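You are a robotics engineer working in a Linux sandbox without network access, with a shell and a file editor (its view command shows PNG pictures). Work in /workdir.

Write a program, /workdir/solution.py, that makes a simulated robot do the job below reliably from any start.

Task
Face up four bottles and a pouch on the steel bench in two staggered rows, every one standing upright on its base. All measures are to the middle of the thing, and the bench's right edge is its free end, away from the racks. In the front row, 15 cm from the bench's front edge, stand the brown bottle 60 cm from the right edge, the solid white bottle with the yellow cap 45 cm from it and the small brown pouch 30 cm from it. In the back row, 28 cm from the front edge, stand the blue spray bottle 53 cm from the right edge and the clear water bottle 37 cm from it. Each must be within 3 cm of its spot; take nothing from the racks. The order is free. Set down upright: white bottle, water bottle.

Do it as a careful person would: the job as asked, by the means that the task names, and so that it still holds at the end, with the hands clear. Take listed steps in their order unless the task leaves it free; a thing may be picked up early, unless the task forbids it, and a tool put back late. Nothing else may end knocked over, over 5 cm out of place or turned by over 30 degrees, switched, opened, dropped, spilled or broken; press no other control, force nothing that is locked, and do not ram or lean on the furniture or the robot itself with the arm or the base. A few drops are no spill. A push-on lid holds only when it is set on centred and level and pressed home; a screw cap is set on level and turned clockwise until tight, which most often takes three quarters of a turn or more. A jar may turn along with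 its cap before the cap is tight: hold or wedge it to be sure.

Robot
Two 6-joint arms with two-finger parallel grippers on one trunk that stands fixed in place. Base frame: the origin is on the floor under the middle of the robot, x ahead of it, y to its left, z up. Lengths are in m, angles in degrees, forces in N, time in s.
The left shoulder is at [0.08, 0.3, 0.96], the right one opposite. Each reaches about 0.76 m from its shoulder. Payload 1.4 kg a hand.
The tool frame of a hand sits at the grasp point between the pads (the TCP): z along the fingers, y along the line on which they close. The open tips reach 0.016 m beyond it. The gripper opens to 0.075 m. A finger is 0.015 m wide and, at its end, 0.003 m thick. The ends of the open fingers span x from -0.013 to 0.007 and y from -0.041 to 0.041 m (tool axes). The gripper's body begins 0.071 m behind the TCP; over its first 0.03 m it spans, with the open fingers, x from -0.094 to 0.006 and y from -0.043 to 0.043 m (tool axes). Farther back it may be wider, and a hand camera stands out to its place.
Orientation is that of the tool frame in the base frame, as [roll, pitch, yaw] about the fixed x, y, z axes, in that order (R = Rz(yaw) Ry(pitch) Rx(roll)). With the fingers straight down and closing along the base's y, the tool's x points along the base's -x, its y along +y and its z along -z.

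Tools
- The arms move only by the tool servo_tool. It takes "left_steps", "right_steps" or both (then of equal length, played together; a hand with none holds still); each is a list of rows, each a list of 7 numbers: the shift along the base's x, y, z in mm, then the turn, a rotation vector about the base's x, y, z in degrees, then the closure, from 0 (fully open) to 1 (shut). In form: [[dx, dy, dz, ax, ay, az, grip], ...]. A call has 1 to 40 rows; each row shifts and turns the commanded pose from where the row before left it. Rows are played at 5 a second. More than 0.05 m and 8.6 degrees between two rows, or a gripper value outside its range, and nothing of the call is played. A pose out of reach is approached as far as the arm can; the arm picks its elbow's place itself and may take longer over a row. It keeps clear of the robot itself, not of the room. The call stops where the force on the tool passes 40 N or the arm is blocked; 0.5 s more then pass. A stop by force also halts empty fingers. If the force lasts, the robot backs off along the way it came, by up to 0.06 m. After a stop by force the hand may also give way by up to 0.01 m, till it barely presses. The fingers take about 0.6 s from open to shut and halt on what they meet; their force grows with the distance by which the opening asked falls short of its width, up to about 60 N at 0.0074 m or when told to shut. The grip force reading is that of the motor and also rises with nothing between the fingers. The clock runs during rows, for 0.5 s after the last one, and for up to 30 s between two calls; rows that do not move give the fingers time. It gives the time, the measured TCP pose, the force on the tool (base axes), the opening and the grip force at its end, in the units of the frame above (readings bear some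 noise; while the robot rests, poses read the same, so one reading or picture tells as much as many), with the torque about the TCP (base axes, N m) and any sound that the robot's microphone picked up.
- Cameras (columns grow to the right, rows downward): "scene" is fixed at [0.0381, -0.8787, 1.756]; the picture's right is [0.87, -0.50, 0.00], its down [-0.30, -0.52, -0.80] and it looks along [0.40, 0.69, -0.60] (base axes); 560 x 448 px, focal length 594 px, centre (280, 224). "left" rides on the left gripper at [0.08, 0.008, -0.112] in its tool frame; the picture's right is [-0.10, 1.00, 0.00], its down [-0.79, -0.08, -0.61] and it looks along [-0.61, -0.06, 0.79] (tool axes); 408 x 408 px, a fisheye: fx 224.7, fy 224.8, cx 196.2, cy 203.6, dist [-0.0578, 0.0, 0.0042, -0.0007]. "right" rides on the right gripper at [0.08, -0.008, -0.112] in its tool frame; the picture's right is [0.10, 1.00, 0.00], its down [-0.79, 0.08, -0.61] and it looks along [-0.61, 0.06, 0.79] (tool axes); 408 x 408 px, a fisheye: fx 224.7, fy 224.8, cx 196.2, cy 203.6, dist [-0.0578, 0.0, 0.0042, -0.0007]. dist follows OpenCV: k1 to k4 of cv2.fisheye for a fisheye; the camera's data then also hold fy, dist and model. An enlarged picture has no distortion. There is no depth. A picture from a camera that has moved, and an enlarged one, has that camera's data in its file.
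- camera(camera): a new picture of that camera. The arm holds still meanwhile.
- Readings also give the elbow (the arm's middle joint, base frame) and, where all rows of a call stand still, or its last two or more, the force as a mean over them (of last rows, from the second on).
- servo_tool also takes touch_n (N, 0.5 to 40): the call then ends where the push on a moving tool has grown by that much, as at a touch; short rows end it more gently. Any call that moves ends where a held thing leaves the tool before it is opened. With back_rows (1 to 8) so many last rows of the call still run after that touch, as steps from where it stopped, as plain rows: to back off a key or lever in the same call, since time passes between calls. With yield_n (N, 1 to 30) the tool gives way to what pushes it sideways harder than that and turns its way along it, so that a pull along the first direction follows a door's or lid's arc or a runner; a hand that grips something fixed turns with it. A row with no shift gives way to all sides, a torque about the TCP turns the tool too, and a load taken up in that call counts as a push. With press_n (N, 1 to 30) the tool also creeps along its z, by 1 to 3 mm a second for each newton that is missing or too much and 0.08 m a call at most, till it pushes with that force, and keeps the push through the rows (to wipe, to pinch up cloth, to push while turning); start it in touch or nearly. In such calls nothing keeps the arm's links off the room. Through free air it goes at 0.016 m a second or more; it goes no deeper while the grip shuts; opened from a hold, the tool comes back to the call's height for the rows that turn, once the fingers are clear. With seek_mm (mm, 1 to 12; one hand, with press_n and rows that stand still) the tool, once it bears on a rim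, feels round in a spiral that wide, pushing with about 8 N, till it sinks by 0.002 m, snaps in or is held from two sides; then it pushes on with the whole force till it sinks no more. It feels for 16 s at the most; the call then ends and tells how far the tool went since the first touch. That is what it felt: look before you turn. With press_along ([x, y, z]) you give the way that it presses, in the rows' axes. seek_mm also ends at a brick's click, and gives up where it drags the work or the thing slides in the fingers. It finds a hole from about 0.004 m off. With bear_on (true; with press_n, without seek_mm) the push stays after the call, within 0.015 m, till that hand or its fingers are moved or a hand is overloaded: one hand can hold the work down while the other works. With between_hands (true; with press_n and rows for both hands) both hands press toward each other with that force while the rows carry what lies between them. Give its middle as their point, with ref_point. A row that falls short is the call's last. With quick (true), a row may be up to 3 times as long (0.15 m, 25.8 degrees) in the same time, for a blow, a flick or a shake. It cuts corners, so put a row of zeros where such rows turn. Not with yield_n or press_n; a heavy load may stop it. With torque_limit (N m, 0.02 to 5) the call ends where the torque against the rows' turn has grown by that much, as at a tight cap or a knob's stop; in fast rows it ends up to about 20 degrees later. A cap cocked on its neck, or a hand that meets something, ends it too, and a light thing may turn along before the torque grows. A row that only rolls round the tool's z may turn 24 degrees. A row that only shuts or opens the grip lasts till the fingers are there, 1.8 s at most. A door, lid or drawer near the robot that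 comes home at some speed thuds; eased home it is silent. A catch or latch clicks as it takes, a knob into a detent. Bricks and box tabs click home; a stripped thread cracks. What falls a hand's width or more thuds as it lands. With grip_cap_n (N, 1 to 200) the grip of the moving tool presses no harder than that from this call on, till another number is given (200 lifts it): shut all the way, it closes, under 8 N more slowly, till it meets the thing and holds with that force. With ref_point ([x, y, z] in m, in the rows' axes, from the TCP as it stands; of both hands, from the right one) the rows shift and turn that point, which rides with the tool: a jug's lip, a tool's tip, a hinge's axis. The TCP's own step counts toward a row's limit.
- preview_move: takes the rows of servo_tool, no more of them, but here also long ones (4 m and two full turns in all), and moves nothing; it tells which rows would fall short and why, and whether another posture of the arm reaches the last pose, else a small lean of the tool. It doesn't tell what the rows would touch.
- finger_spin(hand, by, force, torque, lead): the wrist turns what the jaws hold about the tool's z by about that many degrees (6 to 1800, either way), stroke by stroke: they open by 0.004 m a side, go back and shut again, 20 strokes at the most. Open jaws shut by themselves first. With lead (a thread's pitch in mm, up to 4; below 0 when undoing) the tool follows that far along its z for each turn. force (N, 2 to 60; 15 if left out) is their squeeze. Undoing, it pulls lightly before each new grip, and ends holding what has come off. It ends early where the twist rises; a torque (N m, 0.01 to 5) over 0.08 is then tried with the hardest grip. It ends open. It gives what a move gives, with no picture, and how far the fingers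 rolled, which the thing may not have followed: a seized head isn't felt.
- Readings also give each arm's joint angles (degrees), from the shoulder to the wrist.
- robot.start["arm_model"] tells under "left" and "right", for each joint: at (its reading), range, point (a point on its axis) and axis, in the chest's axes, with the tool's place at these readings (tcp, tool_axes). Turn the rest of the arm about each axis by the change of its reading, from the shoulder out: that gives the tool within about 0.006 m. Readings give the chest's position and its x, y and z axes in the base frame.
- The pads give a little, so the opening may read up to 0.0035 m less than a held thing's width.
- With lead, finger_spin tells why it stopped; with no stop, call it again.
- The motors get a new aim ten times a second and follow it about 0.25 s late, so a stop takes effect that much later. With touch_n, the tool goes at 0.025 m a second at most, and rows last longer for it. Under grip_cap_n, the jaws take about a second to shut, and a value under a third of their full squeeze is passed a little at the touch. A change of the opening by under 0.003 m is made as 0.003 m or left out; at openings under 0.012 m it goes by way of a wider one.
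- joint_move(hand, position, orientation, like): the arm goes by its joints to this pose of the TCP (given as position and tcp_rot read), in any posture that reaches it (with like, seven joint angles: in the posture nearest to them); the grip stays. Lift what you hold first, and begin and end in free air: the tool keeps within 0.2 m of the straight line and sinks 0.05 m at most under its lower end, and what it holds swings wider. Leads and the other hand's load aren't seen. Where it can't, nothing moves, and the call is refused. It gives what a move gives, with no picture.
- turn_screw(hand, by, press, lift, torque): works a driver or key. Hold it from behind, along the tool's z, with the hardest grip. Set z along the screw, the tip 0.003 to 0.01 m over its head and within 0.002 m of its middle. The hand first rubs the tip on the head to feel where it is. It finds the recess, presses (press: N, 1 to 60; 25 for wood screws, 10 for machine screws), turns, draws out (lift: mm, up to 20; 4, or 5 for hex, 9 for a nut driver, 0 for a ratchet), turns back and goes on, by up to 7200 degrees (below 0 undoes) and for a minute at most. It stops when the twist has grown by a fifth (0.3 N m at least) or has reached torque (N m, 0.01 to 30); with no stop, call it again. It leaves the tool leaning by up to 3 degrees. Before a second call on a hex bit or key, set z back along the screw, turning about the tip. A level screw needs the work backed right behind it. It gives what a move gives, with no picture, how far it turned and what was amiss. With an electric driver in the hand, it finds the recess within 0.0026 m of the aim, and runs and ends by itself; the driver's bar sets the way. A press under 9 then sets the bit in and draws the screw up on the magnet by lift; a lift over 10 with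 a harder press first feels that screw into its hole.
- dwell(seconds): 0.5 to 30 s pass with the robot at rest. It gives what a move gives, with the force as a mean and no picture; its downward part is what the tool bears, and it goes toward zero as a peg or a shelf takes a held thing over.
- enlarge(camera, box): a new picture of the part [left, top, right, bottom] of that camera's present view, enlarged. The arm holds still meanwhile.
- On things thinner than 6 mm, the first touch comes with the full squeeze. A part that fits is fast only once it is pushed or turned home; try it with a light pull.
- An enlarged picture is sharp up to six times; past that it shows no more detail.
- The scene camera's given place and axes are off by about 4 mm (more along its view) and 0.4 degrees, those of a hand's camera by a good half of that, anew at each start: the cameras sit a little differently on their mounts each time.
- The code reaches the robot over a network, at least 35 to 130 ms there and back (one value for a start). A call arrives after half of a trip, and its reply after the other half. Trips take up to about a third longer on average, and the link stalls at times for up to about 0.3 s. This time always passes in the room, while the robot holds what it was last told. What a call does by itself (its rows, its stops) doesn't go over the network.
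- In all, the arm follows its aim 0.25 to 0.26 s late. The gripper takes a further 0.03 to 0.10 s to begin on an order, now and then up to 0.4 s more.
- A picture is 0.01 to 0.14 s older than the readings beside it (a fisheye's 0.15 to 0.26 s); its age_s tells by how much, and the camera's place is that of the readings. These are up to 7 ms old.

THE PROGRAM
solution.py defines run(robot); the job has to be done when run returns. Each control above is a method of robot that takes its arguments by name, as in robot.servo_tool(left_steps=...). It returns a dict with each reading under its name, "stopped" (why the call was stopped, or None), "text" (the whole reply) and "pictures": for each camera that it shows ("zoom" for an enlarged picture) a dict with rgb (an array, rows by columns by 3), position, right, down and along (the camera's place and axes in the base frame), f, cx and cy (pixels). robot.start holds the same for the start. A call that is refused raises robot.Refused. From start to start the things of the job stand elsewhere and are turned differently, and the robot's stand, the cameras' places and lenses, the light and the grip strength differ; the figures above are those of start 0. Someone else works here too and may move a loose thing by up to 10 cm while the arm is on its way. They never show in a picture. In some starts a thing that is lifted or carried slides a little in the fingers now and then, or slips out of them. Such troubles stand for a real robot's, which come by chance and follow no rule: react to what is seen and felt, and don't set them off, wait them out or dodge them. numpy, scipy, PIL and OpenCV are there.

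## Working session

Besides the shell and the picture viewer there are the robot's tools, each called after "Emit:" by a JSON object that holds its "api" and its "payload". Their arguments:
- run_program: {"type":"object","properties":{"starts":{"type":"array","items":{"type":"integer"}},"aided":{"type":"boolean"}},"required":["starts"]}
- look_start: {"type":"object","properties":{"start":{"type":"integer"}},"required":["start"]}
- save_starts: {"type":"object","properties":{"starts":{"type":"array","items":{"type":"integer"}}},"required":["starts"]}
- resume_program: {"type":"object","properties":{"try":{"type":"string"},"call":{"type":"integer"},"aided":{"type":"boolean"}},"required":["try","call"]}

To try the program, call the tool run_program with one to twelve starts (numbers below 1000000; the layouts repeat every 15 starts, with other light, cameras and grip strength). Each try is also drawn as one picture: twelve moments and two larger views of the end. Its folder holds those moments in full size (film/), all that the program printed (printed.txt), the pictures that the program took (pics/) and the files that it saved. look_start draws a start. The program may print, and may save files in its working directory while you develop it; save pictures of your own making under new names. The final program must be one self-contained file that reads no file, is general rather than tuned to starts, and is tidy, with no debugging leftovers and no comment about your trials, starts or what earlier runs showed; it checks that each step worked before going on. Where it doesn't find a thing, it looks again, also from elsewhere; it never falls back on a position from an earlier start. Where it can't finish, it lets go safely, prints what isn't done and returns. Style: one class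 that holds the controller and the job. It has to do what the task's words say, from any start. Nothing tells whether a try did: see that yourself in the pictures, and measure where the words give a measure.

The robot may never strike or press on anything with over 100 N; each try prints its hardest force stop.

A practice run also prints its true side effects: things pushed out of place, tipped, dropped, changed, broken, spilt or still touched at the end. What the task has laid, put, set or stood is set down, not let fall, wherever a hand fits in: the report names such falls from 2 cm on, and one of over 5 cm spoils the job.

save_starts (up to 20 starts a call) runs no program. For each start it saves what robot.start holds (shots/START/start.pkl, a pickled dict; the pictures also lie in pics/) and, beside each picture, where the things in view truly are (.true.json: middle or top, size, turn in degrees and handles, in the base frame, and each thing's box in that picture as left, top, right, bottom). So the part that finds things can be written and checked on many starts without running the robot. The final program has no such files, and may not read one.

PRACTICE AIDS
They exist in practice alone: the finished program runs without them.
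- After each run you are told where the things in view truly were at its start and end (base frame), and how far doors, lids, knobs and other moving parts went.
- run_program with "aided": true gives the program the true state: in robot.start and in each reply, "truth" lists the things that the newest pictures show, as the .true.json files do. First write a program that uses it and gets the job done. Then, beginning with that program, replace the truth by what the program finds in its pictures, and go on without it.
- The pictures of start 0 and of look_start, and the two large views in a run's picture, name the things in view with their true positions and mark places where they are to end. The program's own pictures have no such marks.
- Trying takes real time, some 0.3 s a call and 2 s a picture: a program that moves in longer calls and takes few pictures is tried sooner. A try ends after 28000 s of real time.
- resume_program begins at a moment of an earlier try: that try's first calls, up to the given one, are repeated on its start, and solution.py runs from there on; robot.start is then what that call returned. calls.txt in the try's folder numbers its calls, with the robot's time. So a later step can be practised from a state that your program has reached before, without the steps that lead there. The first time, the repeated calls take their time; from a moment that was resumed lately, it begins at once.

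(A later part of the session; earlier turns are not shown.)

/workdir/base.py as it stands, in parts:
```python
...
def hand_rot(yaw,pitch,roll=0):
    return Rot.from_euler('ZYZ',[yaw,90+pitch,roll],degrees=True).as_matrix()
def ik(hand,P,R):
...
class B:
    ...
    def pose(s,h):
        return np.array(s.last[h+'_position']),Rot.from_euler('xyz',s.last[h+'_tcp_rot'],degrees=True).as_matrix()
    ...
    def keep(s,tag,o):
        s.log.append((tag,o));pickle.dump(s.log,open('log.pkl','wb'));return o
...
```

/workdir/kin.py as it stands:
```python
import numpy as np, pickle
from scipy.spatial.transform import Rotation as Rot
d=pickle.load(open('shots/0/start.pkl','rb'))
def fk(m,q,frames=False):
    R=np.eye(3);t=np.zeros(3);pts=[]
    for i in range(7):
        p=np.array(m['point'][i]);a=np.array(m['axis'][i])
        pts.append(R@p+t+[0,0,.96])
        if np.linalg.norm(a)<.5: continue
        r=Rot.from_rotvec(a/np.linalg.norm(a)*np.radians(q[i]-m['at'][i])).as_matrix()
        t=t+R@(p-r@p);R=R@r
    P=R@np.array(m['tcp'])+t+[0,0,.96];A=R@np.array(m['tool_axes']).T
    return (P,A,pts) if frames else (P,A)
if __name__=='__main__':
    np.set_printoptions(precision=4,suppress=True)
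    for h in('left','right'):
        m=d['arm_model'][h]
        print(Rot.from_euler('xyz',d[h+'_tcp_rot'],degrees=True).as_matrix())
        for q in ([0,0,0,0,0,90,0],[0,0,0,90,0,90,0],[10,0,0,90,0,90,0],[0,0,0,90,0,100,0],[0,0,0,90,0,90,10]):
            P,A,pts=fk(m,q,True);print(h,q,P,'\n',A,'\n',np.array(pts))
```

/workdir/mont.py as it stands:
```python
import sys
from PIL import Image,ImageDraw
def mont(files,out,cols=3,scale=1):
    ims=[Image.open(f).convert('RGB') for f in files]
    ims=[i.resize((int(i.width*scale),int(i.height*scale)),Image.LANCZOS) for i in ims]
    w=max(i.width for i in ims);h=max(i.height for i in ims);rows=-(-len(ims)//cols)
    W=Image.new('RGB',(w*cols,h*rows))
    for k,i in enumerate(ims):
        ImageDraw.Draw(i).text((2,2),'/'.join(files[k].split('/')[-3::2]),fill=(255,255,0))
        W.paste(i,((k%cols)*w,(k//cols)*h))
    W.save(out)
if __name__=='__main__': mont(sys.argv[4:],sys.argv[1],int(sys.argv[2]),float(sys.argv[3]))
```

```bash
cd /workdir; cat runs/006_start0/printed.txt | sed 's/ q \[.*\] None \[\]//'
```

```text
left t 1.8 to [0.29 0.3  1.03] err [-1.7 -0.5 -4.2] [0.0972 0.8002 0.2167] F [-0.6, 0.3, -2.5] gap 0.075 0.0
right t 1.8 to [ 0.29 -0.3   1.03] err [ 0.   1.8 -3.8] [-0.0004  0.5     0.1   ] F [0.8, -0.1, -1.1] gap 0.075 0.0
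left t 4.4 to [0.3  0.3  1.12] err [-1.2 -0.5  0.5] [-0.0507  0.4     0.0136] F [0.0, 0.2, 2.3] gap 0.075 0.2
right t 4.4 to [ 0.3  -0.3   1.12] err [-0.6  0.3  0.9] [ 0.   0.3 -0. ] F [0.7, -0.4, 2.6] gap 0.075 0.1
===== pine
   TRUE pine [0.705, 0.12, 0.992] -90.0 0
left t 6.7 to [0.33   0.1381 1.2   ] err [-2.6    -0.4173 -3.4   ] [0.1029 0.3866 0.2   ] F [-0.5, 1.7, -1.8] gap 0.075 0.0
left t 9.5 to [0.5974 0.1381 1.142 ] err [-4.1852  0.6827 -2.6   ] [-0.114   0.3385  0.4172] F [-5.1, 0.7, -2.0] gap 0.075 0.2
left t 11.1 to [0.6374 0.1381 1.082 ] err [-3.5852 -2.3173  3.4   ] [-0.3154 -0.1272  0.3238] F [-1.2, -0.1, 0.0] gap 0.075 0.1
left t 13.2 to [0.705 0.12  1.082] err [-3.2 -1.5  4.8] [-0.5376 -0.7943  0.3276] F [-7.0, 1.8, -1.6] gap 0.075 0.1
left t 15.7 to [0.705 0.12  1.082] err [-2.5 -0.1  5.3] [-0.5509 -0.4835  0.2357] F [-3.6, 2.0, -0.1] gap 0.0285 60.0
   TRUE pine [0.705, 0.12, 0.993] -90.0 0
left t 17.6 to [0.705 0.12  1.094] err [-1.3 -0.7 -6.1] [-0.2599  0.5793  0.0351] F [-5.2, 1.3, -1.2] gap 0.0285 60.2
   TRUE pine [0.705, 0.119, 0.993] -89.0 1
left t 19.4 to [0.705 0.12  1.106] err [ -1.8  -0.9 -17.2] [ 0.1788  2.1204 -0.0669] F [-5.6, 2.1, -3.0] gap 0.0285 59.7
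   TRUE pine [0.703, 0.12, 0.993] -89.0 2
left t 21.1 to [0.705 0.12  1.118] err [ -3.2  -0.1 -28.1] [ 0.7804  4.0326 -0.0743] F [-8.1, 1.3, -6.1] gap 0.0285 60.2
   TRUE pine [0.698, 0.121, 0.994] -89.0 4
left t 24.2 to [0.56  0.13  1.118] err [  1.3   0.  -29.4] [ 1.5964  4.2129 -0.6695] F [5.9, -2.1, -0.7] gap 0.0285 60.2
   TRUE pine [0.56, 0.137, 0.994] -69.0 4
left t 26.8 to [0.47  0.2   1.118] err [ -4.4  -2.5 -30.2] [ 1.6461  5.3141 -0.4826] F [3.6, -2.9, -1.7] gap 0.0285 60.2
   TRUE pine [0.461, 0.201, 0.995] -69.0 5
left t 30.6 to [0.47  0.4   1.118] err [ -9.2  -7.  -30.3] [-2.4478  5.1835 -0.3237] F [-3.3, -2.0, -4.1] gap 0.0285 59.7
   TRUE pine [0.457, 0.386, 0.995] -69.0 5
left t 32.6 to [0.47  0.4   1.102] err [ -6.3  -4.5 -15.3] [-1.6598  3.4027 -0.1804] F [-0.6, -1.6, 0.2] gap 0.0285 60.5
   TRUE pine [0.462, 0.39, 0.994] -69.0 3
left t 34.2 to [0.47  0.4   1.094] err [-4.9 -3.5 -7.9] [-1.0823  2.1843 -0.3216] F [-0.8, -1.2, 1.2] gap 0.0285 59.9
   TRUE pine [0.466, 0.392, 0.993] -69.0 2
left t 35.8 to [0.47  0.4   1.088] err [-3.9 -3.2 -2.7] [-0.6548  1.2361 -0.3519] F [0.1, -0.3, 2.2] gap 0.0285 60.3
   TRUE pine [0.469, 0.393, 0.993] -69.0 1
left t 37.4 to [0.47  0.4   1.082] err [-2.8 -2.9  3.3] [-0.4043  0.1592 -0.3659] F [-0.9, -1.0, 3.2] gap 0.0285 59.4
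   TRUE pine [0.47, 0.394, 0.993] -69.0 1
left t 38.8 to [0.47  0.4   1.077] err [-2.1 -3.1  7.9] [-0.1671 -0.7191 -0.4802] F [-1.2, -2.0, 5.0] gap 0.0285 60.5
   TRUE pine [0.471, 0.394, 0.993] -69.0 1
left t 40.2 to [0.47  0.4   1.072] err [-1.6 -3.1 12.6] [-0.0228 -1.5084 -0.4871] F [-2.5, -0.6, 4.6] gap 0.0285 60.3
   TRUE pine [0.472, 0.394, 0.993] -70.0 1
left t 41.8 to [0.47  0.4   1.082] err [-1.6 -3.1  3. ] [-0.1244 -1.1168 -0.4811] F [-3.6, -2.1, 0.2] gap 0.0285 60.1
   TRUE pine [0.471, 0.394, 0.993] -70.0 1
left t 44.2 to [0.47  0.4   1.082] err [-1.7 -3.1  3.4] [-0.1551 -1.1201 -0.4783] F [-0.2, 0.3, -0.8] gap 0.0744 0.0
   TRUE pine [0.472, 0.393, 0.992] -70.0 0
left t 45.8 to [0.4102 0.3948 1.102 ] err [2.1717 1.4293 2.6   ] [-0.0285 -0.6052  0.1071] F [3.4, 0.3, 1.0] gap 0.0744 0.1
left t 47.5 to [0.3704 0.3913 1.202 ] err [ 1.6195  1.3156 -4.6   ] [-0.466   0.3513  0.1379] F [1.3, -0.3, -2.3] gap 0.0744 0.0
left t 49.1 to [0.3 0.3 1.2] err [-1.1 -1.5 -2.4] [ 0.0492 -0.5    -0.0132] F [0.2, 2.8, -2.0] gap 0.0744 0.0
   TRUE pine [0.472, 0.393, 0.992] -70.0 0
===== spray bottle
   TRUE spray bottle [0.665, 0.28, 1.02] 0.0 0
left t 50.4 to [0.33 0.28 1.2 ] err [-1.7  0.4 -0.6] [ 0.2533  0.3978 -0.24  ] F [0.8, 1.9, 3.2] gap 0.0744 0.2
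left t 52.8 to [0.558 0.28  1.185] err [-4.6 -0.1 -2.6] [-0.0319  0.6     0.0051] F [-4.5, -0.4, -3.0] gap 0.0744 0.1
left t 54.4 to [0.598 0.28  1.125] err [-4.9  0.   5.8] [-0.0608 -0.2002  0.2097] F [0.0, -1.5, 2.1] gap 0.0744 0.1
left t 56.5 to [0.668 0.28  1.125] err [-2.3 -1.   4. ] [-0.119  -0.6005  0.1189] F [-6.7, 0.0, -3.6] gap 0.0744 0.1
left t 59.0 to [0.668 0.28  1.125] err [-1.8  0.   3.8] [ 0.0309 -0.6     0.1953] F [-3.0, -0.3, -0.7] gap 0.0229 60.0
   TRUE spray bottle [0.666, 0.28, 1.02] 0.0 0
left t 60.9 to [0.668 0.28  1.137] err [ 0.  -0.3 -7.1] [0.0935 0.3    0.2851] F [-6.3, -0.7, -4.3] gap 0.0229 60.3
   TRUE spray bottle [0.666, 0.28, 1.021] 0.0 1
left t 62.7 to [0.668 0.28  1.149] err [ -3.    0.1 -17.3] [0.1701 2.2995 0.1724] F [-7.1, 0.8, -5.6] gap 0.0229 59.7
   TRUE spray bottle [0.659, 0.28, 1.023] 0.0 3
left t 64.5 to [0.668 0.28  1.161] err [ -3.6   0.2 -27.8] [0.2562 4.2991 0.2575] F [-7.7, 0.5, -7.5] gap 0.0229 60.3
   TRUE spray bottle [0.655, 0.28, 1.024] 0.0 5
left t 67.4 to [0.643 0.155 1.161] err [ -0.5   6.9 -27.9] [2.0354 3.7825 0.7252] F [2.6, -0.5, -1.8] gap 0.0229 59.8
   TRUE spray bottle [0.635, 0.17, 1.024] -4.0 5
left t 69.4 to [0.643 0.155 1.145] err [ -3.2   7.8 -13.4] [1.6868 2.7236 0.7672] F [4.5, -0.1, 3.1] gap 0.0229 60.2
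   TRUE spray bottle [0.634, 0.17, 1.023] -4.0 4
left t 71.0 to [0.643 0.155 1.137] err [-1.1  6.9 -6.4] [1.2483 1.3726 0.8199] F [4.4, -0.5, 3.3] gap 0.0229 59.5
   TRUE spray bottle [0.638, 0.169, 1.022] -4.0 3
left t 72.5 to [0.643 0.155 1.131] err [-1.8  6.9 -1.1] [0.9811 0.6005 0.7526] F [3.9, -1.6, 4.8] gap 0.0229 60.4
   TRUE spray bottle [0.639, 0.168, 1.022] -4.0 2
left t 74.1 to [0.643 0.155 1.125] err [-2.9  7.1  4.3] [0.8549 0.1127 0.7664] F [3.5, -1.1, 4.9] gap 0.0229 59.5
   TRUE spray bottle [0.639, 0.168, 1.021] -4.0 2
left t 75.5 to [0.643 0.155 1.12 ] err [-1.3  6.1  9. ] [ 0.4768 -0.7486  0.8153] F [4.2, 0.1, 5.4] gap 0.0229 59.5
   TRUE spray bottle [0.642, 0.167, 1.021] -4.0 1
left t 76.9 to [0.643 0.155 1.115] err [-2.5  6.5 13.8] [ 0.404  -1.143   0.8218] F [3.2, 0.4, 5.3] gap 0.0229 60.0
   TRUE spray bottle [0.642, 0.167, 1.021] -4.0 1
left t 78.5 to [0.643 0.155 1.125] err [-1.7  6.5  4.1] [ 0.4548 -0.9474  0.8163] F [-6.3, 2.4, -3.4] gap 0.0229 59.6
   TRUE spray bottle [0.642, 0.167, 1.021] -4.0 1
left t 81.2 to [0.643 0.155 1.125] err [-1.6  7.5  4.4] [ 0.5732 -0.9598  0.9977] F [0.6, 0.1, -0.5] gap 0.075 0.1
   TRUE spray bottle [0.643, 0.169, 1.02] -4.0 0
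left t 82.7 to [0.5832 0.1602 1.145 ] err [ 3.1717  2.1707 -1.3   ] [ 0.0831 -0.1079 -0.0146] F [5.3, -0.7, 1.8] gap 0.075 0.0
left t 84.5 to [0.5434 0.1637 1.245 ] err [-2.6805  1.5844  7.    ] [-0.2704 -1.0813 -0.0724] F [-3.1, 2.5, -3.6] gap 0.075 0.2
left t 87.2 to [0.3 0.3 1.2] err [2.  0.3 2.1] [-0.195  -0.601   0.2525] F [1.6, -1.9, 2.0] gap 0.075 0.1
   TRUE spray bottle [0.643, 0.169, 1.02] -4.0 0
===== whitener
   TRUE whitener [0.705, -0.02, 0.998] -90.0 0
right t 90.0 to [ 0.33   -0.0462  1.2   ] err [ 0.6    -2.2775 -3.3   ] [-0.1634  0.3654  0.001 ] F [0.7, -2.2, -2.2] gap 0.075 0.0
right t 92.8 to [ 0.6001 -0.0462  1.152 ] err [-4.8971  1.2225  4.    ] [ 0.5228 -0.5498 -0.1195] F [-6.1, -1.7, -2.7] gap 0.075 0.1
right t 94.4 to [ 0.6401 -0.0462  1.092 ] err [-3.4971 -0.7775  3.6   ] [ 0.2682 -0.0039 -0.1173] F [-3.4, -1.6, -1.2] gap 0.075 0.0
right t 96.5 to [ 0.705 -0.02   1.092] err [-2.2  1.6  5.3] [ 0.5897 -0.7385 -0.219 ] F [-8.2, -4.1, -2.7] gap 0.075 0.1
right t 99.0 to [ 0.705 -0.02   1.092] err [-0.9  2.1  7. ] [ 0.3594 -0.8256 -0.1017] F [-5.6, -2.7, -0.5] gap 0.0282 59.6
   TRUE whitener [0.705, -0.02, 0.999] -89.0 0
right t 100.9 to [ 0.705 -0.02   1.104] err [-1.7  1.8 -3.9] [-0.1387  0.2675 -0.198 ] F [-7.4, -3.9, -2.5] gap 0.0282 59.5
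   TRUE whitener [0.703, -0.021, 0.999] -89.0 1
right t 102.7 to [ 0.705 -0.02   1.116] err [ -2.3   1.6 -14.7] [-0.7202  1.6503 -0.0964] F [-8.6, -2.8, -4.4] gap 0.0282 59.6
   TRUE whitener [0.7, -0.023, 1.0] -89.0 3
right t 104.5 to [ 0.705 -0.02   1.128] err [ -1.9   1.6 -25.2] [-1.3654  3.1149  0.0069] F [-11.7, -4.8, -6.4] gap 0.0282 60.1
   TRUE whitener [0.696, -0.024, 1.0] -90.0 4
right t 108.6 to [0.51  0.075 1.128] err [  5.   -6.3 -27.3] [-3.4498  2.621  -1.0792] F [5.0, 3.4, -0.8] gap 0.0282 59.3
   TRUE whitener [0.516, 0.054, 1.001] -84.0 6
right t 110.7 to [0.51  0.075 1.112] err [  4.5  -5.9 -12.2] [-2.1534  1.3426 -1.0149] F [4.2, 1.7, 0.7] gap 0.0282 59.1
   TRUE whitener [0.517, 0.056, 1.0] -84.0 4
right t 112.3 to [0.51  0.075 1.104] err [ 4.7 -5.4 -4.7] [-1.2897  0.4862 -1.1381] F [4.0, 2.3, 1.7] gap 0.0282 59.2
   TRUE whitener [0.519, 0.058, 1.0] -83.0 3
right t 113.9 to [0.51  0.075 1.098] err [ 5.  -5.1  1. ] [-0.6445 -0.1625 -1.1551] F [4.3, 2.2, 3.6] gap 0.0282 59.1
   TRUE whitener [0.52, 0.059, 1.0] -83.0 2
right t 115.5 to [0.51  0.075 1.092] err [ 4.2 -5.2  6.4] [ 0.0491 -0.9034 -1.172 ] F [3.7, 1.6, 4.0] gap 0.0282 59.3
   TRUE whitener [0.521, 0.06, 0.999] -82.0 2
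right t 116.9 to [0.51  0.075 1.087] err [ 4.5 -5.  11.3] [ 0.4172 -1.2628 -1.182 ] F [1.9, 1.9, 3.6] gap 0.0282 59.4
   TRUE whitener [0.521, 0.061, 0.999] -82.0 2
right t 118.2 to [0.51  0.075 1.082] err [ 4.5 -5.6 16. ] [ 1.024  -1.9485 -1.3956] F [2.2, 1.4, 3.4] gap 0.0282 59.3
   TRUE whitener [0.521, 0.06, 0.999] -82.0 1
right t 119.8 to [0.51  0.075 1.092] err [ 4.4 -5.6  6.3] [ 0.8377 -1.7097 -1.3924] F [-0.2, -1.7, -1.2] gap 0.0282 59.4
   TRUE whitener [0.521, 0.06, 0.999] -81.0 1
right t 121.8 to [0.51  0.075 1.092] err [ 1.  -2.8  2.3] [ 0.3319 -0.7322 -0.4947] F [-2.1, -2.3, -0.7] gap 0.075 0.0
   TRUE whitener [0.522, 0.058, 0.998] -82.0 0
right t 123.4 to [0.458 0.045 1.112] err [ 2.1615  1.4    -0.3   ] [ 0.0119 -0.3416  0.1112] F [3.0, 2.6, 0.5] gap 0.075 0.1
right t 125.2 to [0.4234 0.025  1.212 ] err [ 2.1025  0.     -8.3   ] [-0.75    0.3601  0.1328] F [0.6, 0.0, -3.1] gap 0.075 0.1
right t 128.4 to [ 0.3 -0.3  1.2] err [-0.3 -0.7 -2.9] [ 0.0503  0.0999 -0.1134] F [-0.1, 2.1, -2.4] gap 0.075 0.0
   TRUE whitener [0.522, 0.058, 0.998] -82.0 0
===== pouch
   TRUE pouch [0.52, -0.191, 1.007] 0.0 0
right t 130.1 to [ 0.33  -0.191  1.2  ] err [-0.3 -1.8 -0.7] [ 0.0003 -0.3     0.1   ] F [-0.4, -1.8, -3.5] gap 0.075 0.0
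right t 131.7 to [ 0.41  -0.191  1.155] err [-3.2 -0.7  3.7] [ 0.2256 -0.6008 -0.0711] F [-0.7, 1.5, 1.9] gap 0.075 0.0
right t 133.3 to [ 0.45  -0.191  1.095] err [-2.3 -1.8  6.4] [ 0.2251 -0.601  -0.1711] F [-0.2, 1.2, 2.2] gap 0.075 0.1
right t 135.5 to [ 0.52  -0.191  1.095] err [-1.6  0.4  2.2] [ 0.1127 -0.4004 -0.2358] F [-1.7, 0.5, -0.9] gap 0.075 0.0
right t 138.1 to [ 0.52  -0.191  1.095] err [-0.5  0.1  0.8] [ 0.0574 -0.0002 -0.2181] F [-3.4, 0.4, -0.7] gap 0.0015 60.1
Traceback (most recent call last):
  File "solution.py", line 79, in run
    job('pouch','right',1.095,0,35,[(.47,-.28)],0)
    ~~~^^^^^^^^^^^^^^^^^^^^^^^^^^^^^^^^^^^^^^^^^^^
  File "solution.py", line 63, in job
    b.grip[h]=1;b.go(**{h:(c,R)},rest=6);pic('shut',h);T(n)
                                                       ~^^^
  File "solution.py", line 51, in T
    t=[t for t in b.last['truth'] if n in t['name']][0];print('   TRUE',n,t['centre'],t['yaw'],t['tilt']);return A(t['centre'])
                                                                                      ~^^^^^^^
KeyError: 'yaw'
```

```bash
cd /workdir; ls -la --time-style=full-iso runs/006_start0/ runs/006_start0/pics | awk '{print $6,$7,$9}' | grep -v json | head -60; python3 mont.py pics/a.png 6 0.85 $(ls runs/006_start0/pics/*{left,right}.png | grep -v 000_ | sort)
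```

```text
  
  
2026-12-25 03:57:30.862807098 .
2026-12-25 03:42:18.014848093 ..
1970-01-01 00:00:00.000000000 calls.txt
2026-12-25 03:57:30.790807102 film
1970-01-01 00:00:00.000000000 film.png
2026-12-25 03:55:18.354813049 log.pkl
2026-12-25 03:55:18.255635932 pics
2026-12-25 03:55:18.374813048 printed.txt
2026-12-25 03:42:18.026655675 solution.py
  
  
  
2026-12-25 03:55:18.255635932 .
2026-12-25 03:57:30.862807098 ..
1970-01-01 00:00:00.000000000 000_left.png
1970-01-01 00:00:00.000000000 000_right.png
1970-01-01 00:00:00.000000000 000_scene.png
1970-01-01 00:00:00.000000000 003_scene.png
1970-01-01 00:00:00.000000000 008_left.png
1970-01-01 00:00:00.000000000 010_left.png
1970-01-01 00:00:00.000000000 013_left.png
1970-01-01 00:00:00.000000000 018_left.png
1970-01-01 00:00:00.000000000 023_left.png
1970-01-01 00:00:00.000000000 024_scene.png
1970-01-01 00:00:00.000000000 036_left.png
1970-01-01 00:00:00.000000000 040_scene.png
1970-01-01 00:00:00.000000000 045_left.png
1970-01-01 00:00:00.000000000 047_left.png
1970-01-01 00:00:00.000000000 049_left.png
1970-01-01 00:00:00.000000000 054_left.png
1970-01-01 00:00:00.000000000 057_left.png
1970-01-01 00:00:00.000000000 058_scene.png
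1970-01-01 00:00:00.000000000 070_left.png
1970-01-01 00:00:00.000000000 074_scene.png
1970-01-01 00:00:00.000000000 079_right.png
1970-01-01 00:00:00.000000000 081_right.png
1970-01-01 00:00:00.000000000 084_right.png
1970-01-01 00:00:00.000000000 089_right.png
1970-01-01 00:00:00.000000000 091_right.png
1970-01-01 00:00:00.000000000 092_scene.png
1970-01-01 00:00:00.000000000 104_right.png
1970-01-01 00:00:00.000000000 108_scene.png
1970-01-01 00:00:00.000000000 112_right.png
1970-01-01 00:00:00.000000000 115_right.png
1970-01-01 00:00:00.000000000 117_right.png
```

View /workdir/pics/a.png

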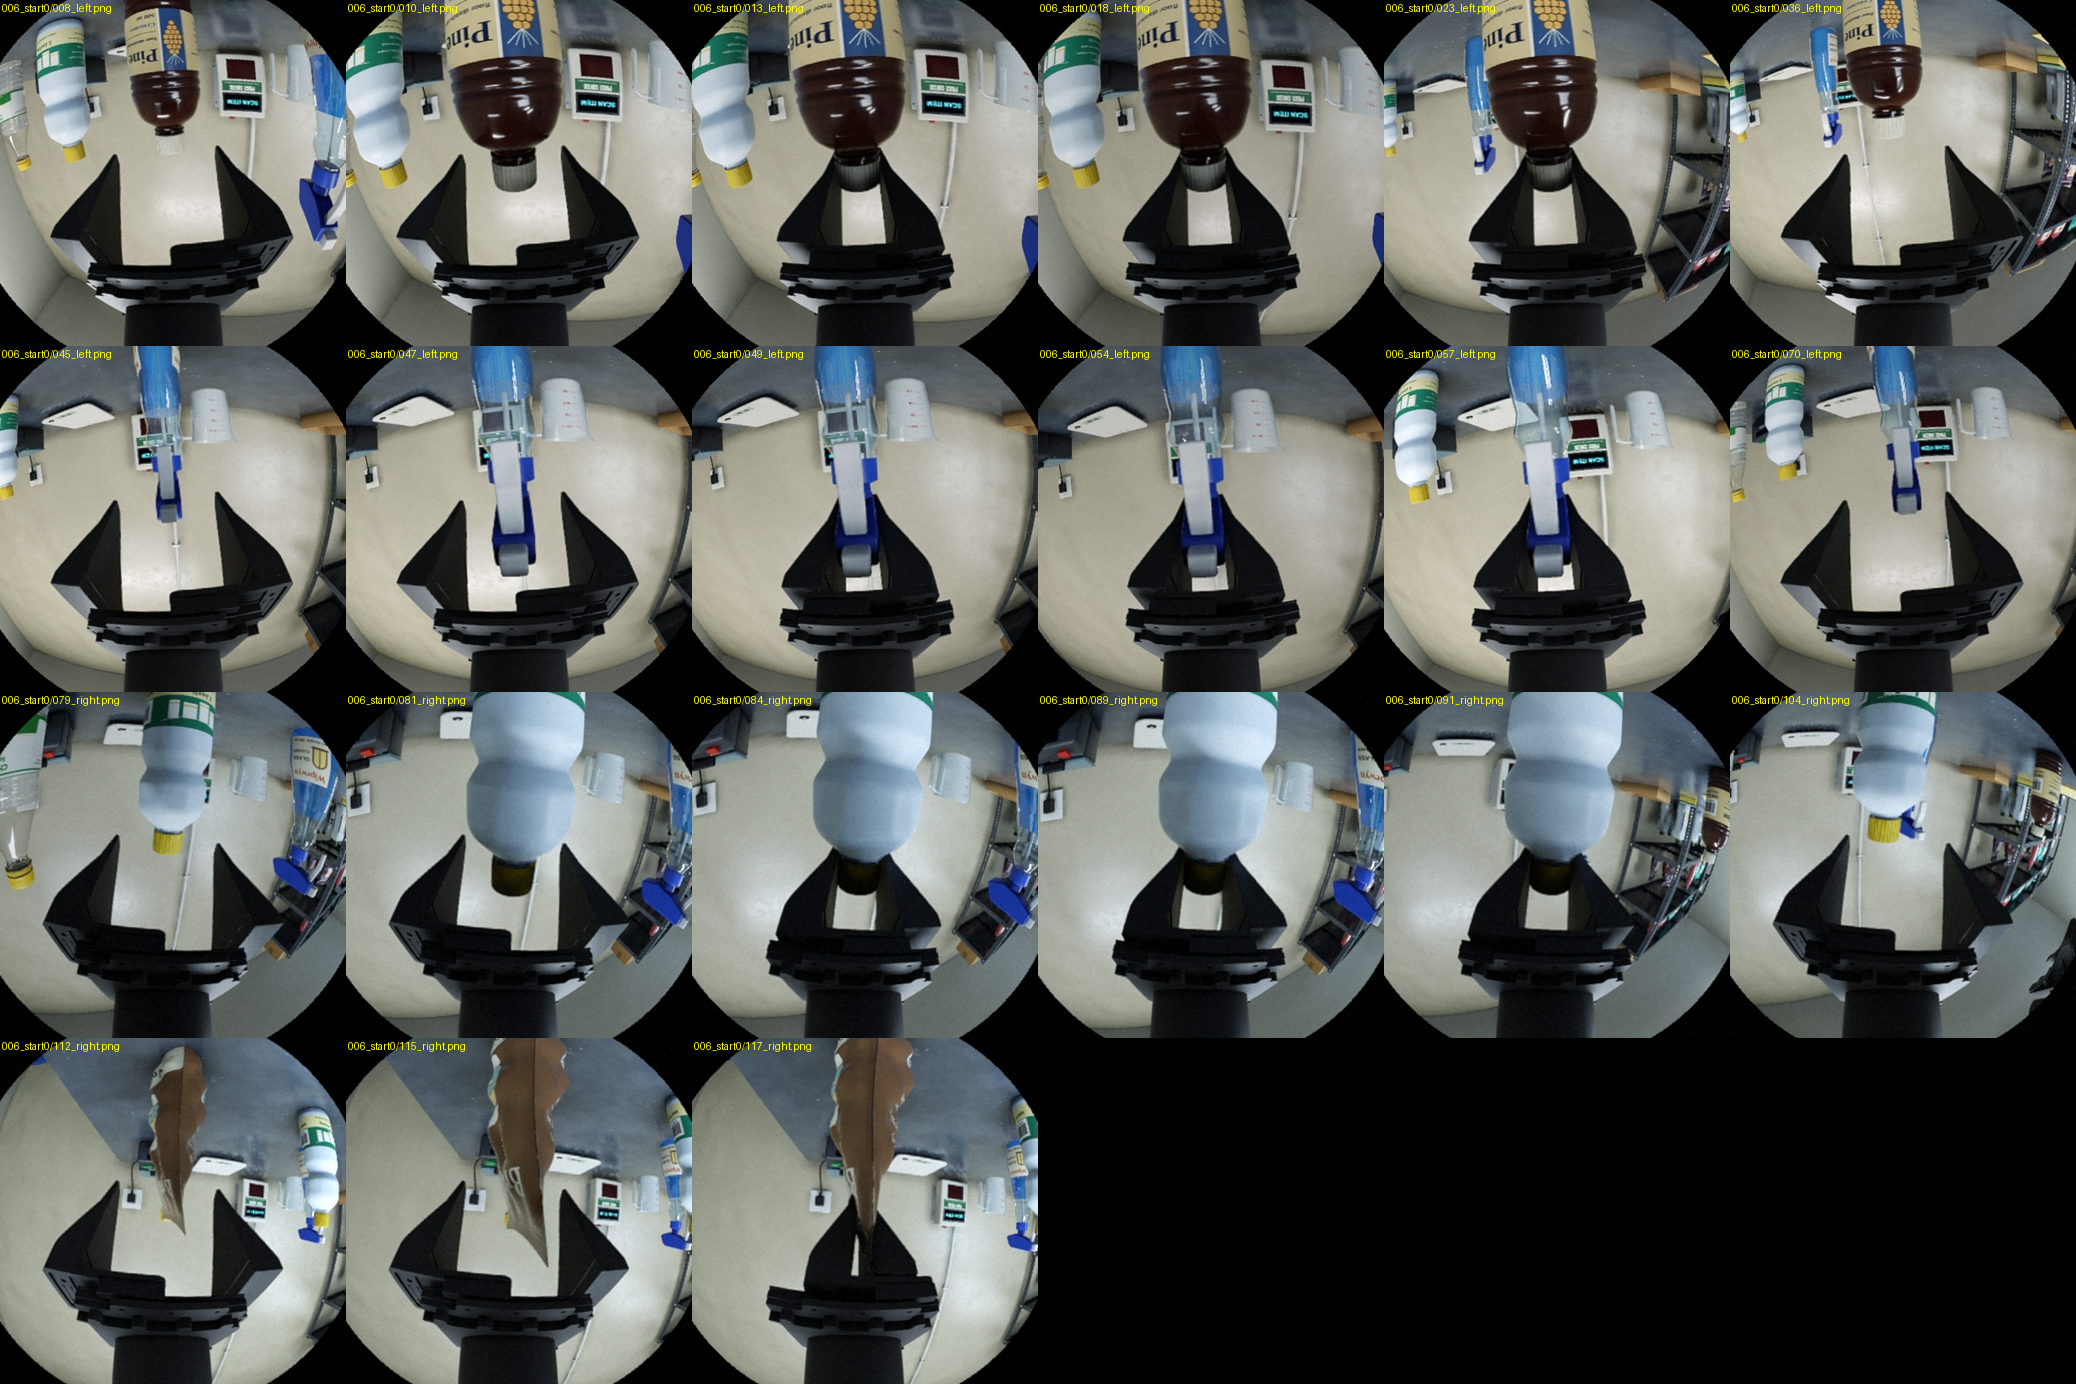

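```bash
cd /workdir; cat > park.py <<'E'
from base import *
from kin import fk,d
import json,itertools
S=[]
for s in range(20):
    st=pickle.load(open(f'shots/{s}/start.pkl','rb'));T=json.load(open(f'shots/{s}/pics/000_scene.true.json'))['things']
    b=[t for t in T if 'strip' in t['name']][0]['top'];c=np.array([b[0]-.13,b[1]-.69])
    pts=[t['centre'][:2] for t in T if 'bottle' in t['name'] or 'pouch' in t['name']]+[c+g for g in([.15,.6],[.15,.45],[.15,.3],[.28,.53],[.28,.37])]
    S.append((st['pictures']['scene']['position'],np.array([[*p,z] for p in pts for z in(.92,1,1.09)])))
res=[]
for x,y,z,yaw,p in itertools.product((.2,.24,.28),(.2,.3,.38),(1.04,1.08,1.12,1.2),(0,15),(20,30,45)):
    sp=[];ok=True
    for h,sg in(('left',1),('right',-1)):
        P=np.array([x,y*sg,z]);R=hand_rot(-yaw*sg,p);q,D=ik(h,P,R)
        if q is None or q[1]<-80 or q[3]>165 or abs(q[4])>85 or abs(q[0])>60: ok=False;break
        _,_,pts=fk(d['arm_model'][h],q,True);ch=[pts[1],pts[3],pts[4],pts[5],pts[6],P-.03*R[:,2]]
        for a,b in zip(ch,ch[1:]): sp+=list(np.linspace(a,b,6))
    if not ok: continue
    sp=np.array(sp);tot=0
    for C,X in S:
        D=X-C;L=np.linalg.norm(D,axis=1);D/=L[:,None];t=np.clip((sp-C)@D.T,0,L)
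        tot+=(np.linalg.norm(C+t[...,None]*D-sp[:,None],axis=2).min(0)<.06).sum()
    res.append((tot,x,y,z,yaw,p,q.round()))
for r in sorted(res,key=lambda r:r[0])[:60]: print(*r)
print([r for r in res if r[1:6]==(.28,.3,1.12,0,30)])
E
python3 park.py
```

```text
0 0.2 0.2 1.04 15 45 [ 54. -48.   0. 126.  64. 116.  30.]
0 0.2 0.2 1.08 15 45 [ 54. -44.   0. 115.  71. 116.  30.]
0 0.2 0.2 1.12 15 45 [ 54. -38.   0. 103.  78. 116.  30.]
0 0.2 0.3 1.04 0 30 [  0. -75.   0. 137.  58.  90.   0.]
0 0.2 0.3 1.04 0 45 [  0. -59.   0. 128.  66.  90.   0.]
0 0.2 0.3 1.04 15 30 [-55. -61.   0. 132.  78.  36. -54.]
0 0.2 0.3 1.04 15 45 [-22. -55.   0. 126.  70.  65. -28.]
0 0.2 0.3 1.08 0 30 [  0. -68.   0. 127.  61.  90.   0.]
0 0.2 0.3 1.08 0 45 [  0. -53.   0. 117.  71.  90.   0.]
0 0.2 0.3 1.08 15 30 [-55. -56.   0. 121.  84.  36. -54.]
0 0.2 0.3 1.08 15 45 [-22. -50.   0. 115.  76.  65. -28.]
0 0.2 0.3 1.12 0 30 [  0. -61.   0. 116.  65.  90.   0.]
0 0.2 0.3 1.2 0 30 [  0. -47.   0.  91.  76.  90.   0.]
0 0.2 0.38 1.04 0 45 [-56. -45.   0. 124.  72.  54. -47.]
0 0.2 0.38 1.08 0 45 [-56. -41.   0. 113.  79.  54. -47.]
0 0.24 0.2 1.04 0 30 [ 60. -47.   0. 133.  53. 139.  41.]
0 0.24 0.2 1.04 0 45 [ 47. -38.   0. 123.  61. 121.  37.]
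0 0.24 0.2 1.04 15 20 [ 56. -66.   0. 146.  36. 128.  16.]
0 0.24 0.2 1.04 15 30 [ 48. -57.   0. 138.  44. 118.  18.]
0 0.24 0.2 1.04 15 45 [ 39. -43.   0. 126.  55. 107.  17.]
0 0.24 0.2 1.08 0 30 [ 60. -44.   0. 123.  60. 139.  41.]
0 0.24 0.2 1.08 0 45 [ 47. -35.   0. 112.  68. 121.  37.]
0 0.24 0.2 1.08 15 20 [ 56. -61.   0. 136.  41. 128.  16.]
0 0.24 0.2 1.08 15 30 [ 48. -52.   0. 127.  50. 118.  18.]
0 0.24 0.2 1.08 15 45 [ 39. -40.   0. 115.  62. 107.  17.]
0 0.24 0.2 1.12 0 30 [ 60. -39.   0. 111.  67. 139.  41.]
0 0.24 0.2 1.12 15 20 [ 56. -56.   0. 125.  46. 128.  16.]
0 0.24 0.2 1.12 15 30 [ 48. -48.   0. 116.  56. 118.  18.]
0 0.24 0.3 1.04 0 20 [  0. -77.   0. 146.  41.  90.   0.]
0 0.24 0.3 1.04 0 30 [  0. -66.   0. 138.  48.  90.   0.]
0 0.24 0.3 1.04 0 45 [  0. -51.   0. 128.  58.  90.   0.]
0 0.24 0.3 1.04 15 20 [-40. -69.   0. 144.  48.  40. -26.]
0 0.24 0.3 1.04 15 30 [-27. -61.   0. 137.  52.  55. -24.]
0 0.24 0.3 1.08 0 20 [  0. -71.   0. 136.  44.  90.   0.]
0 0.24 0.3 1.08 0 30 [  0. -61.   0. 128.  52.  90.   0.]
0 0.24 0.3 1.08 15 20 [-40. -63.   0. 134.  52.  40. -26.]
0 0.24 0.3 1.08 15 30 [-27. -56.   0. 126.  58.  55. -24.]
0 0.24 0.3 1.12 0 20 [  0. -64.   0. 126.  48.  90.   0.]
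0 0.24 0.3 1.12 0 30 [  0. -55.   0. 117.  57.  90.   0.]
0 0.24 0.3 1.12 15 20 [-40. -58.   0. 123.  57.  40. -26.]
0 0.24 0.3 1.12 15 30 [-27. -51.   0. 115.  63.  55. -24.]
0 0.24 0.38 1.04 0 30 [-54. -52.   0. 135.  52.  45. -35.]
0 0.24 0.38 1.04 0 45 [-41. -42.   0. 125.  60.  63. -31.]
0 0.24 0.38 1.04 15 45 [-47. -35.   0. 120.  69.  51. -53.]
0 0.24 0.38 1.08 0 30 [-54. -48.   0. 124.  59.  45. -35.]
0 0.24 0.38 1.12 0 30 [-54. -44.   0. 113.  65.  45. -35.]
0 0.28 0.2 1.04 0 20 [ 52. -51.   0. 143.  28. 138.  23.]
0 0.28 0.2 1.04 0 30 [ 46. -44.   0. 134.  39. 128.  27.]
0 0.28 0.2 1.04 15 20 [ 37. -59.   0. 147.  24. 111.   8.]
0 0.28 0.2 1.04 15 30 [ 34. -50.   0. 138.  34. 106.  10.]
0 0.28 0.2 1.08 0 20 [ 52. -48.   0. 133.  35. 138.  23.]
0 0.28 0.2 1.08 0 30 [ 46. -41.   0. 124.  46. 128.  27.]
0 0.28 0.2 1.08 15 20 [ 37. -55.   0. 137.  30. 111.   8.]
0 0.28 0.2 1.08 15 30 [ 34. -47.   0. 127.  41. 106.  10.]
0 0.28 0.2 1.12 0 20 [ 52. -44.   0. 123.  42. 138.  23.]
0 0.28 0.2 1.12 15 20 [ 37. -51.   0. 127.  36. 111.   8.]
0 0.28 0.3 1.04 0 20 [  0. -67.   0. 147.  29.  90.   0.]
0 0.28 0.3 1.04 0 30 [  0. -57.   0. 139.  38.  90.   0.]
0 0.28 0.3 1.04 15 20 [-24. -62.   0. 146.  31.  54. -15.]
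0 0.28 0.3 1.04 15 30 [-17. -53.   0. 137.  40.  63. -17.]
[(np.int64(4), 0.28, 0.3, 1.12, 0, 30, array([  0., -48.,   0., 118.,  50.,  90.,   0.]))]
```

```bash
cd /workdir; cat > e4.py <<'E'
def run(robot):
    import time
    t0=time.time()
    b=B(robot);A=np.array
    TR={t['name']:t for t in robot.start['truth']}
    def T(n): return A([t for k,t in TR.items() if n in k][0]['centre'])
    def pic(tag,c):
        t1=time.time();o=robot.camera(camera=c);o['pose']={k:b.pose(k) for k in('left','right')};o['read']={k:v for k,v in b.last.items() if k not in('pictures','truth')};b.keep(tag,o)
        for t in o['truth']:
            if t['name'] in TR and 'centre' in t and np.linalg.norm(A(t['centre'])-TR[t['name']]['centre'])>.005: print('MOVED',o['read']['clock'],t,TR[t['name']])
            TR[t['name']]=t
        print('pic',c,round(time.time()-t1,1),'real',round(time.time()-t0))
    def go(rest=0,**k): b.go(step=.045,ang=8,rest=rest,**k)
    def pre(n,z,yaw,pitch,back,x=None,zz=None):
        c=T(n);c[2]=z;c=c-back*A([np.cos(np.radians(yaw)),np.sin(np.radians(yaw)),0])
        if x: c[0]=x
        if zz: c[2]=zz
        return c,hand_rot(yaw,pitch)
    if b.cmd['left'][0][2]<.95: go(left=(A([.27,.3,1.0]),hand_rot(0,85)),right=(A([.27,-.3,1.0]),hand_rot(0,85)))
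    go(1,left=(A([.25,.3,1.1]),hand_rot(0,33)),right=(A([.25,-.3,1.1]),hand_rot(0,33)))
    pic('park','scene');pic('park','left');pic('park','right')
    go(left=pre('spray bottle',1.125,0,20,.1,x=.4),right=pre('pouch',1.10,0,35,.10,x=.33))
    go(1,left=pre('spray bottle',1.125,0,20,.1),right=pre('pouch',1.10,0,35,.10))
    pic('spray','left');pic('pouch','right')
    go(left=pre('pine',1.085,-15,12,.08,x=.5,zz=1.12),right=pre('water',1.115,40,18,.2,x=.36,zz=1.16))
    go(1,left=pre('pine',1.085,-15,12,.07),right=pre('water',1.115,40,18,.07))
    pic('brown','left');pic('water','right')
    go(left=pre('pine',1.085,-15,12,.03),right=pre('water',1.115,40,18,.15,zz=1.25))
    pic('brown near','left')
    go(left=pre('pine',1.085,-15,25,.2,zz=1.15),right=pre('whitener',1.095,22,15,.16,zz=1.25))
    go(1,left=(A([.25,.3,1.1]),hand_rot(0,33)),right=pre('whitener',1.095,22,10,.07))
    pic('white','right');pic('end','scene')
E
cat base.py e4.py > solution.py
```

```text
(no output)
```

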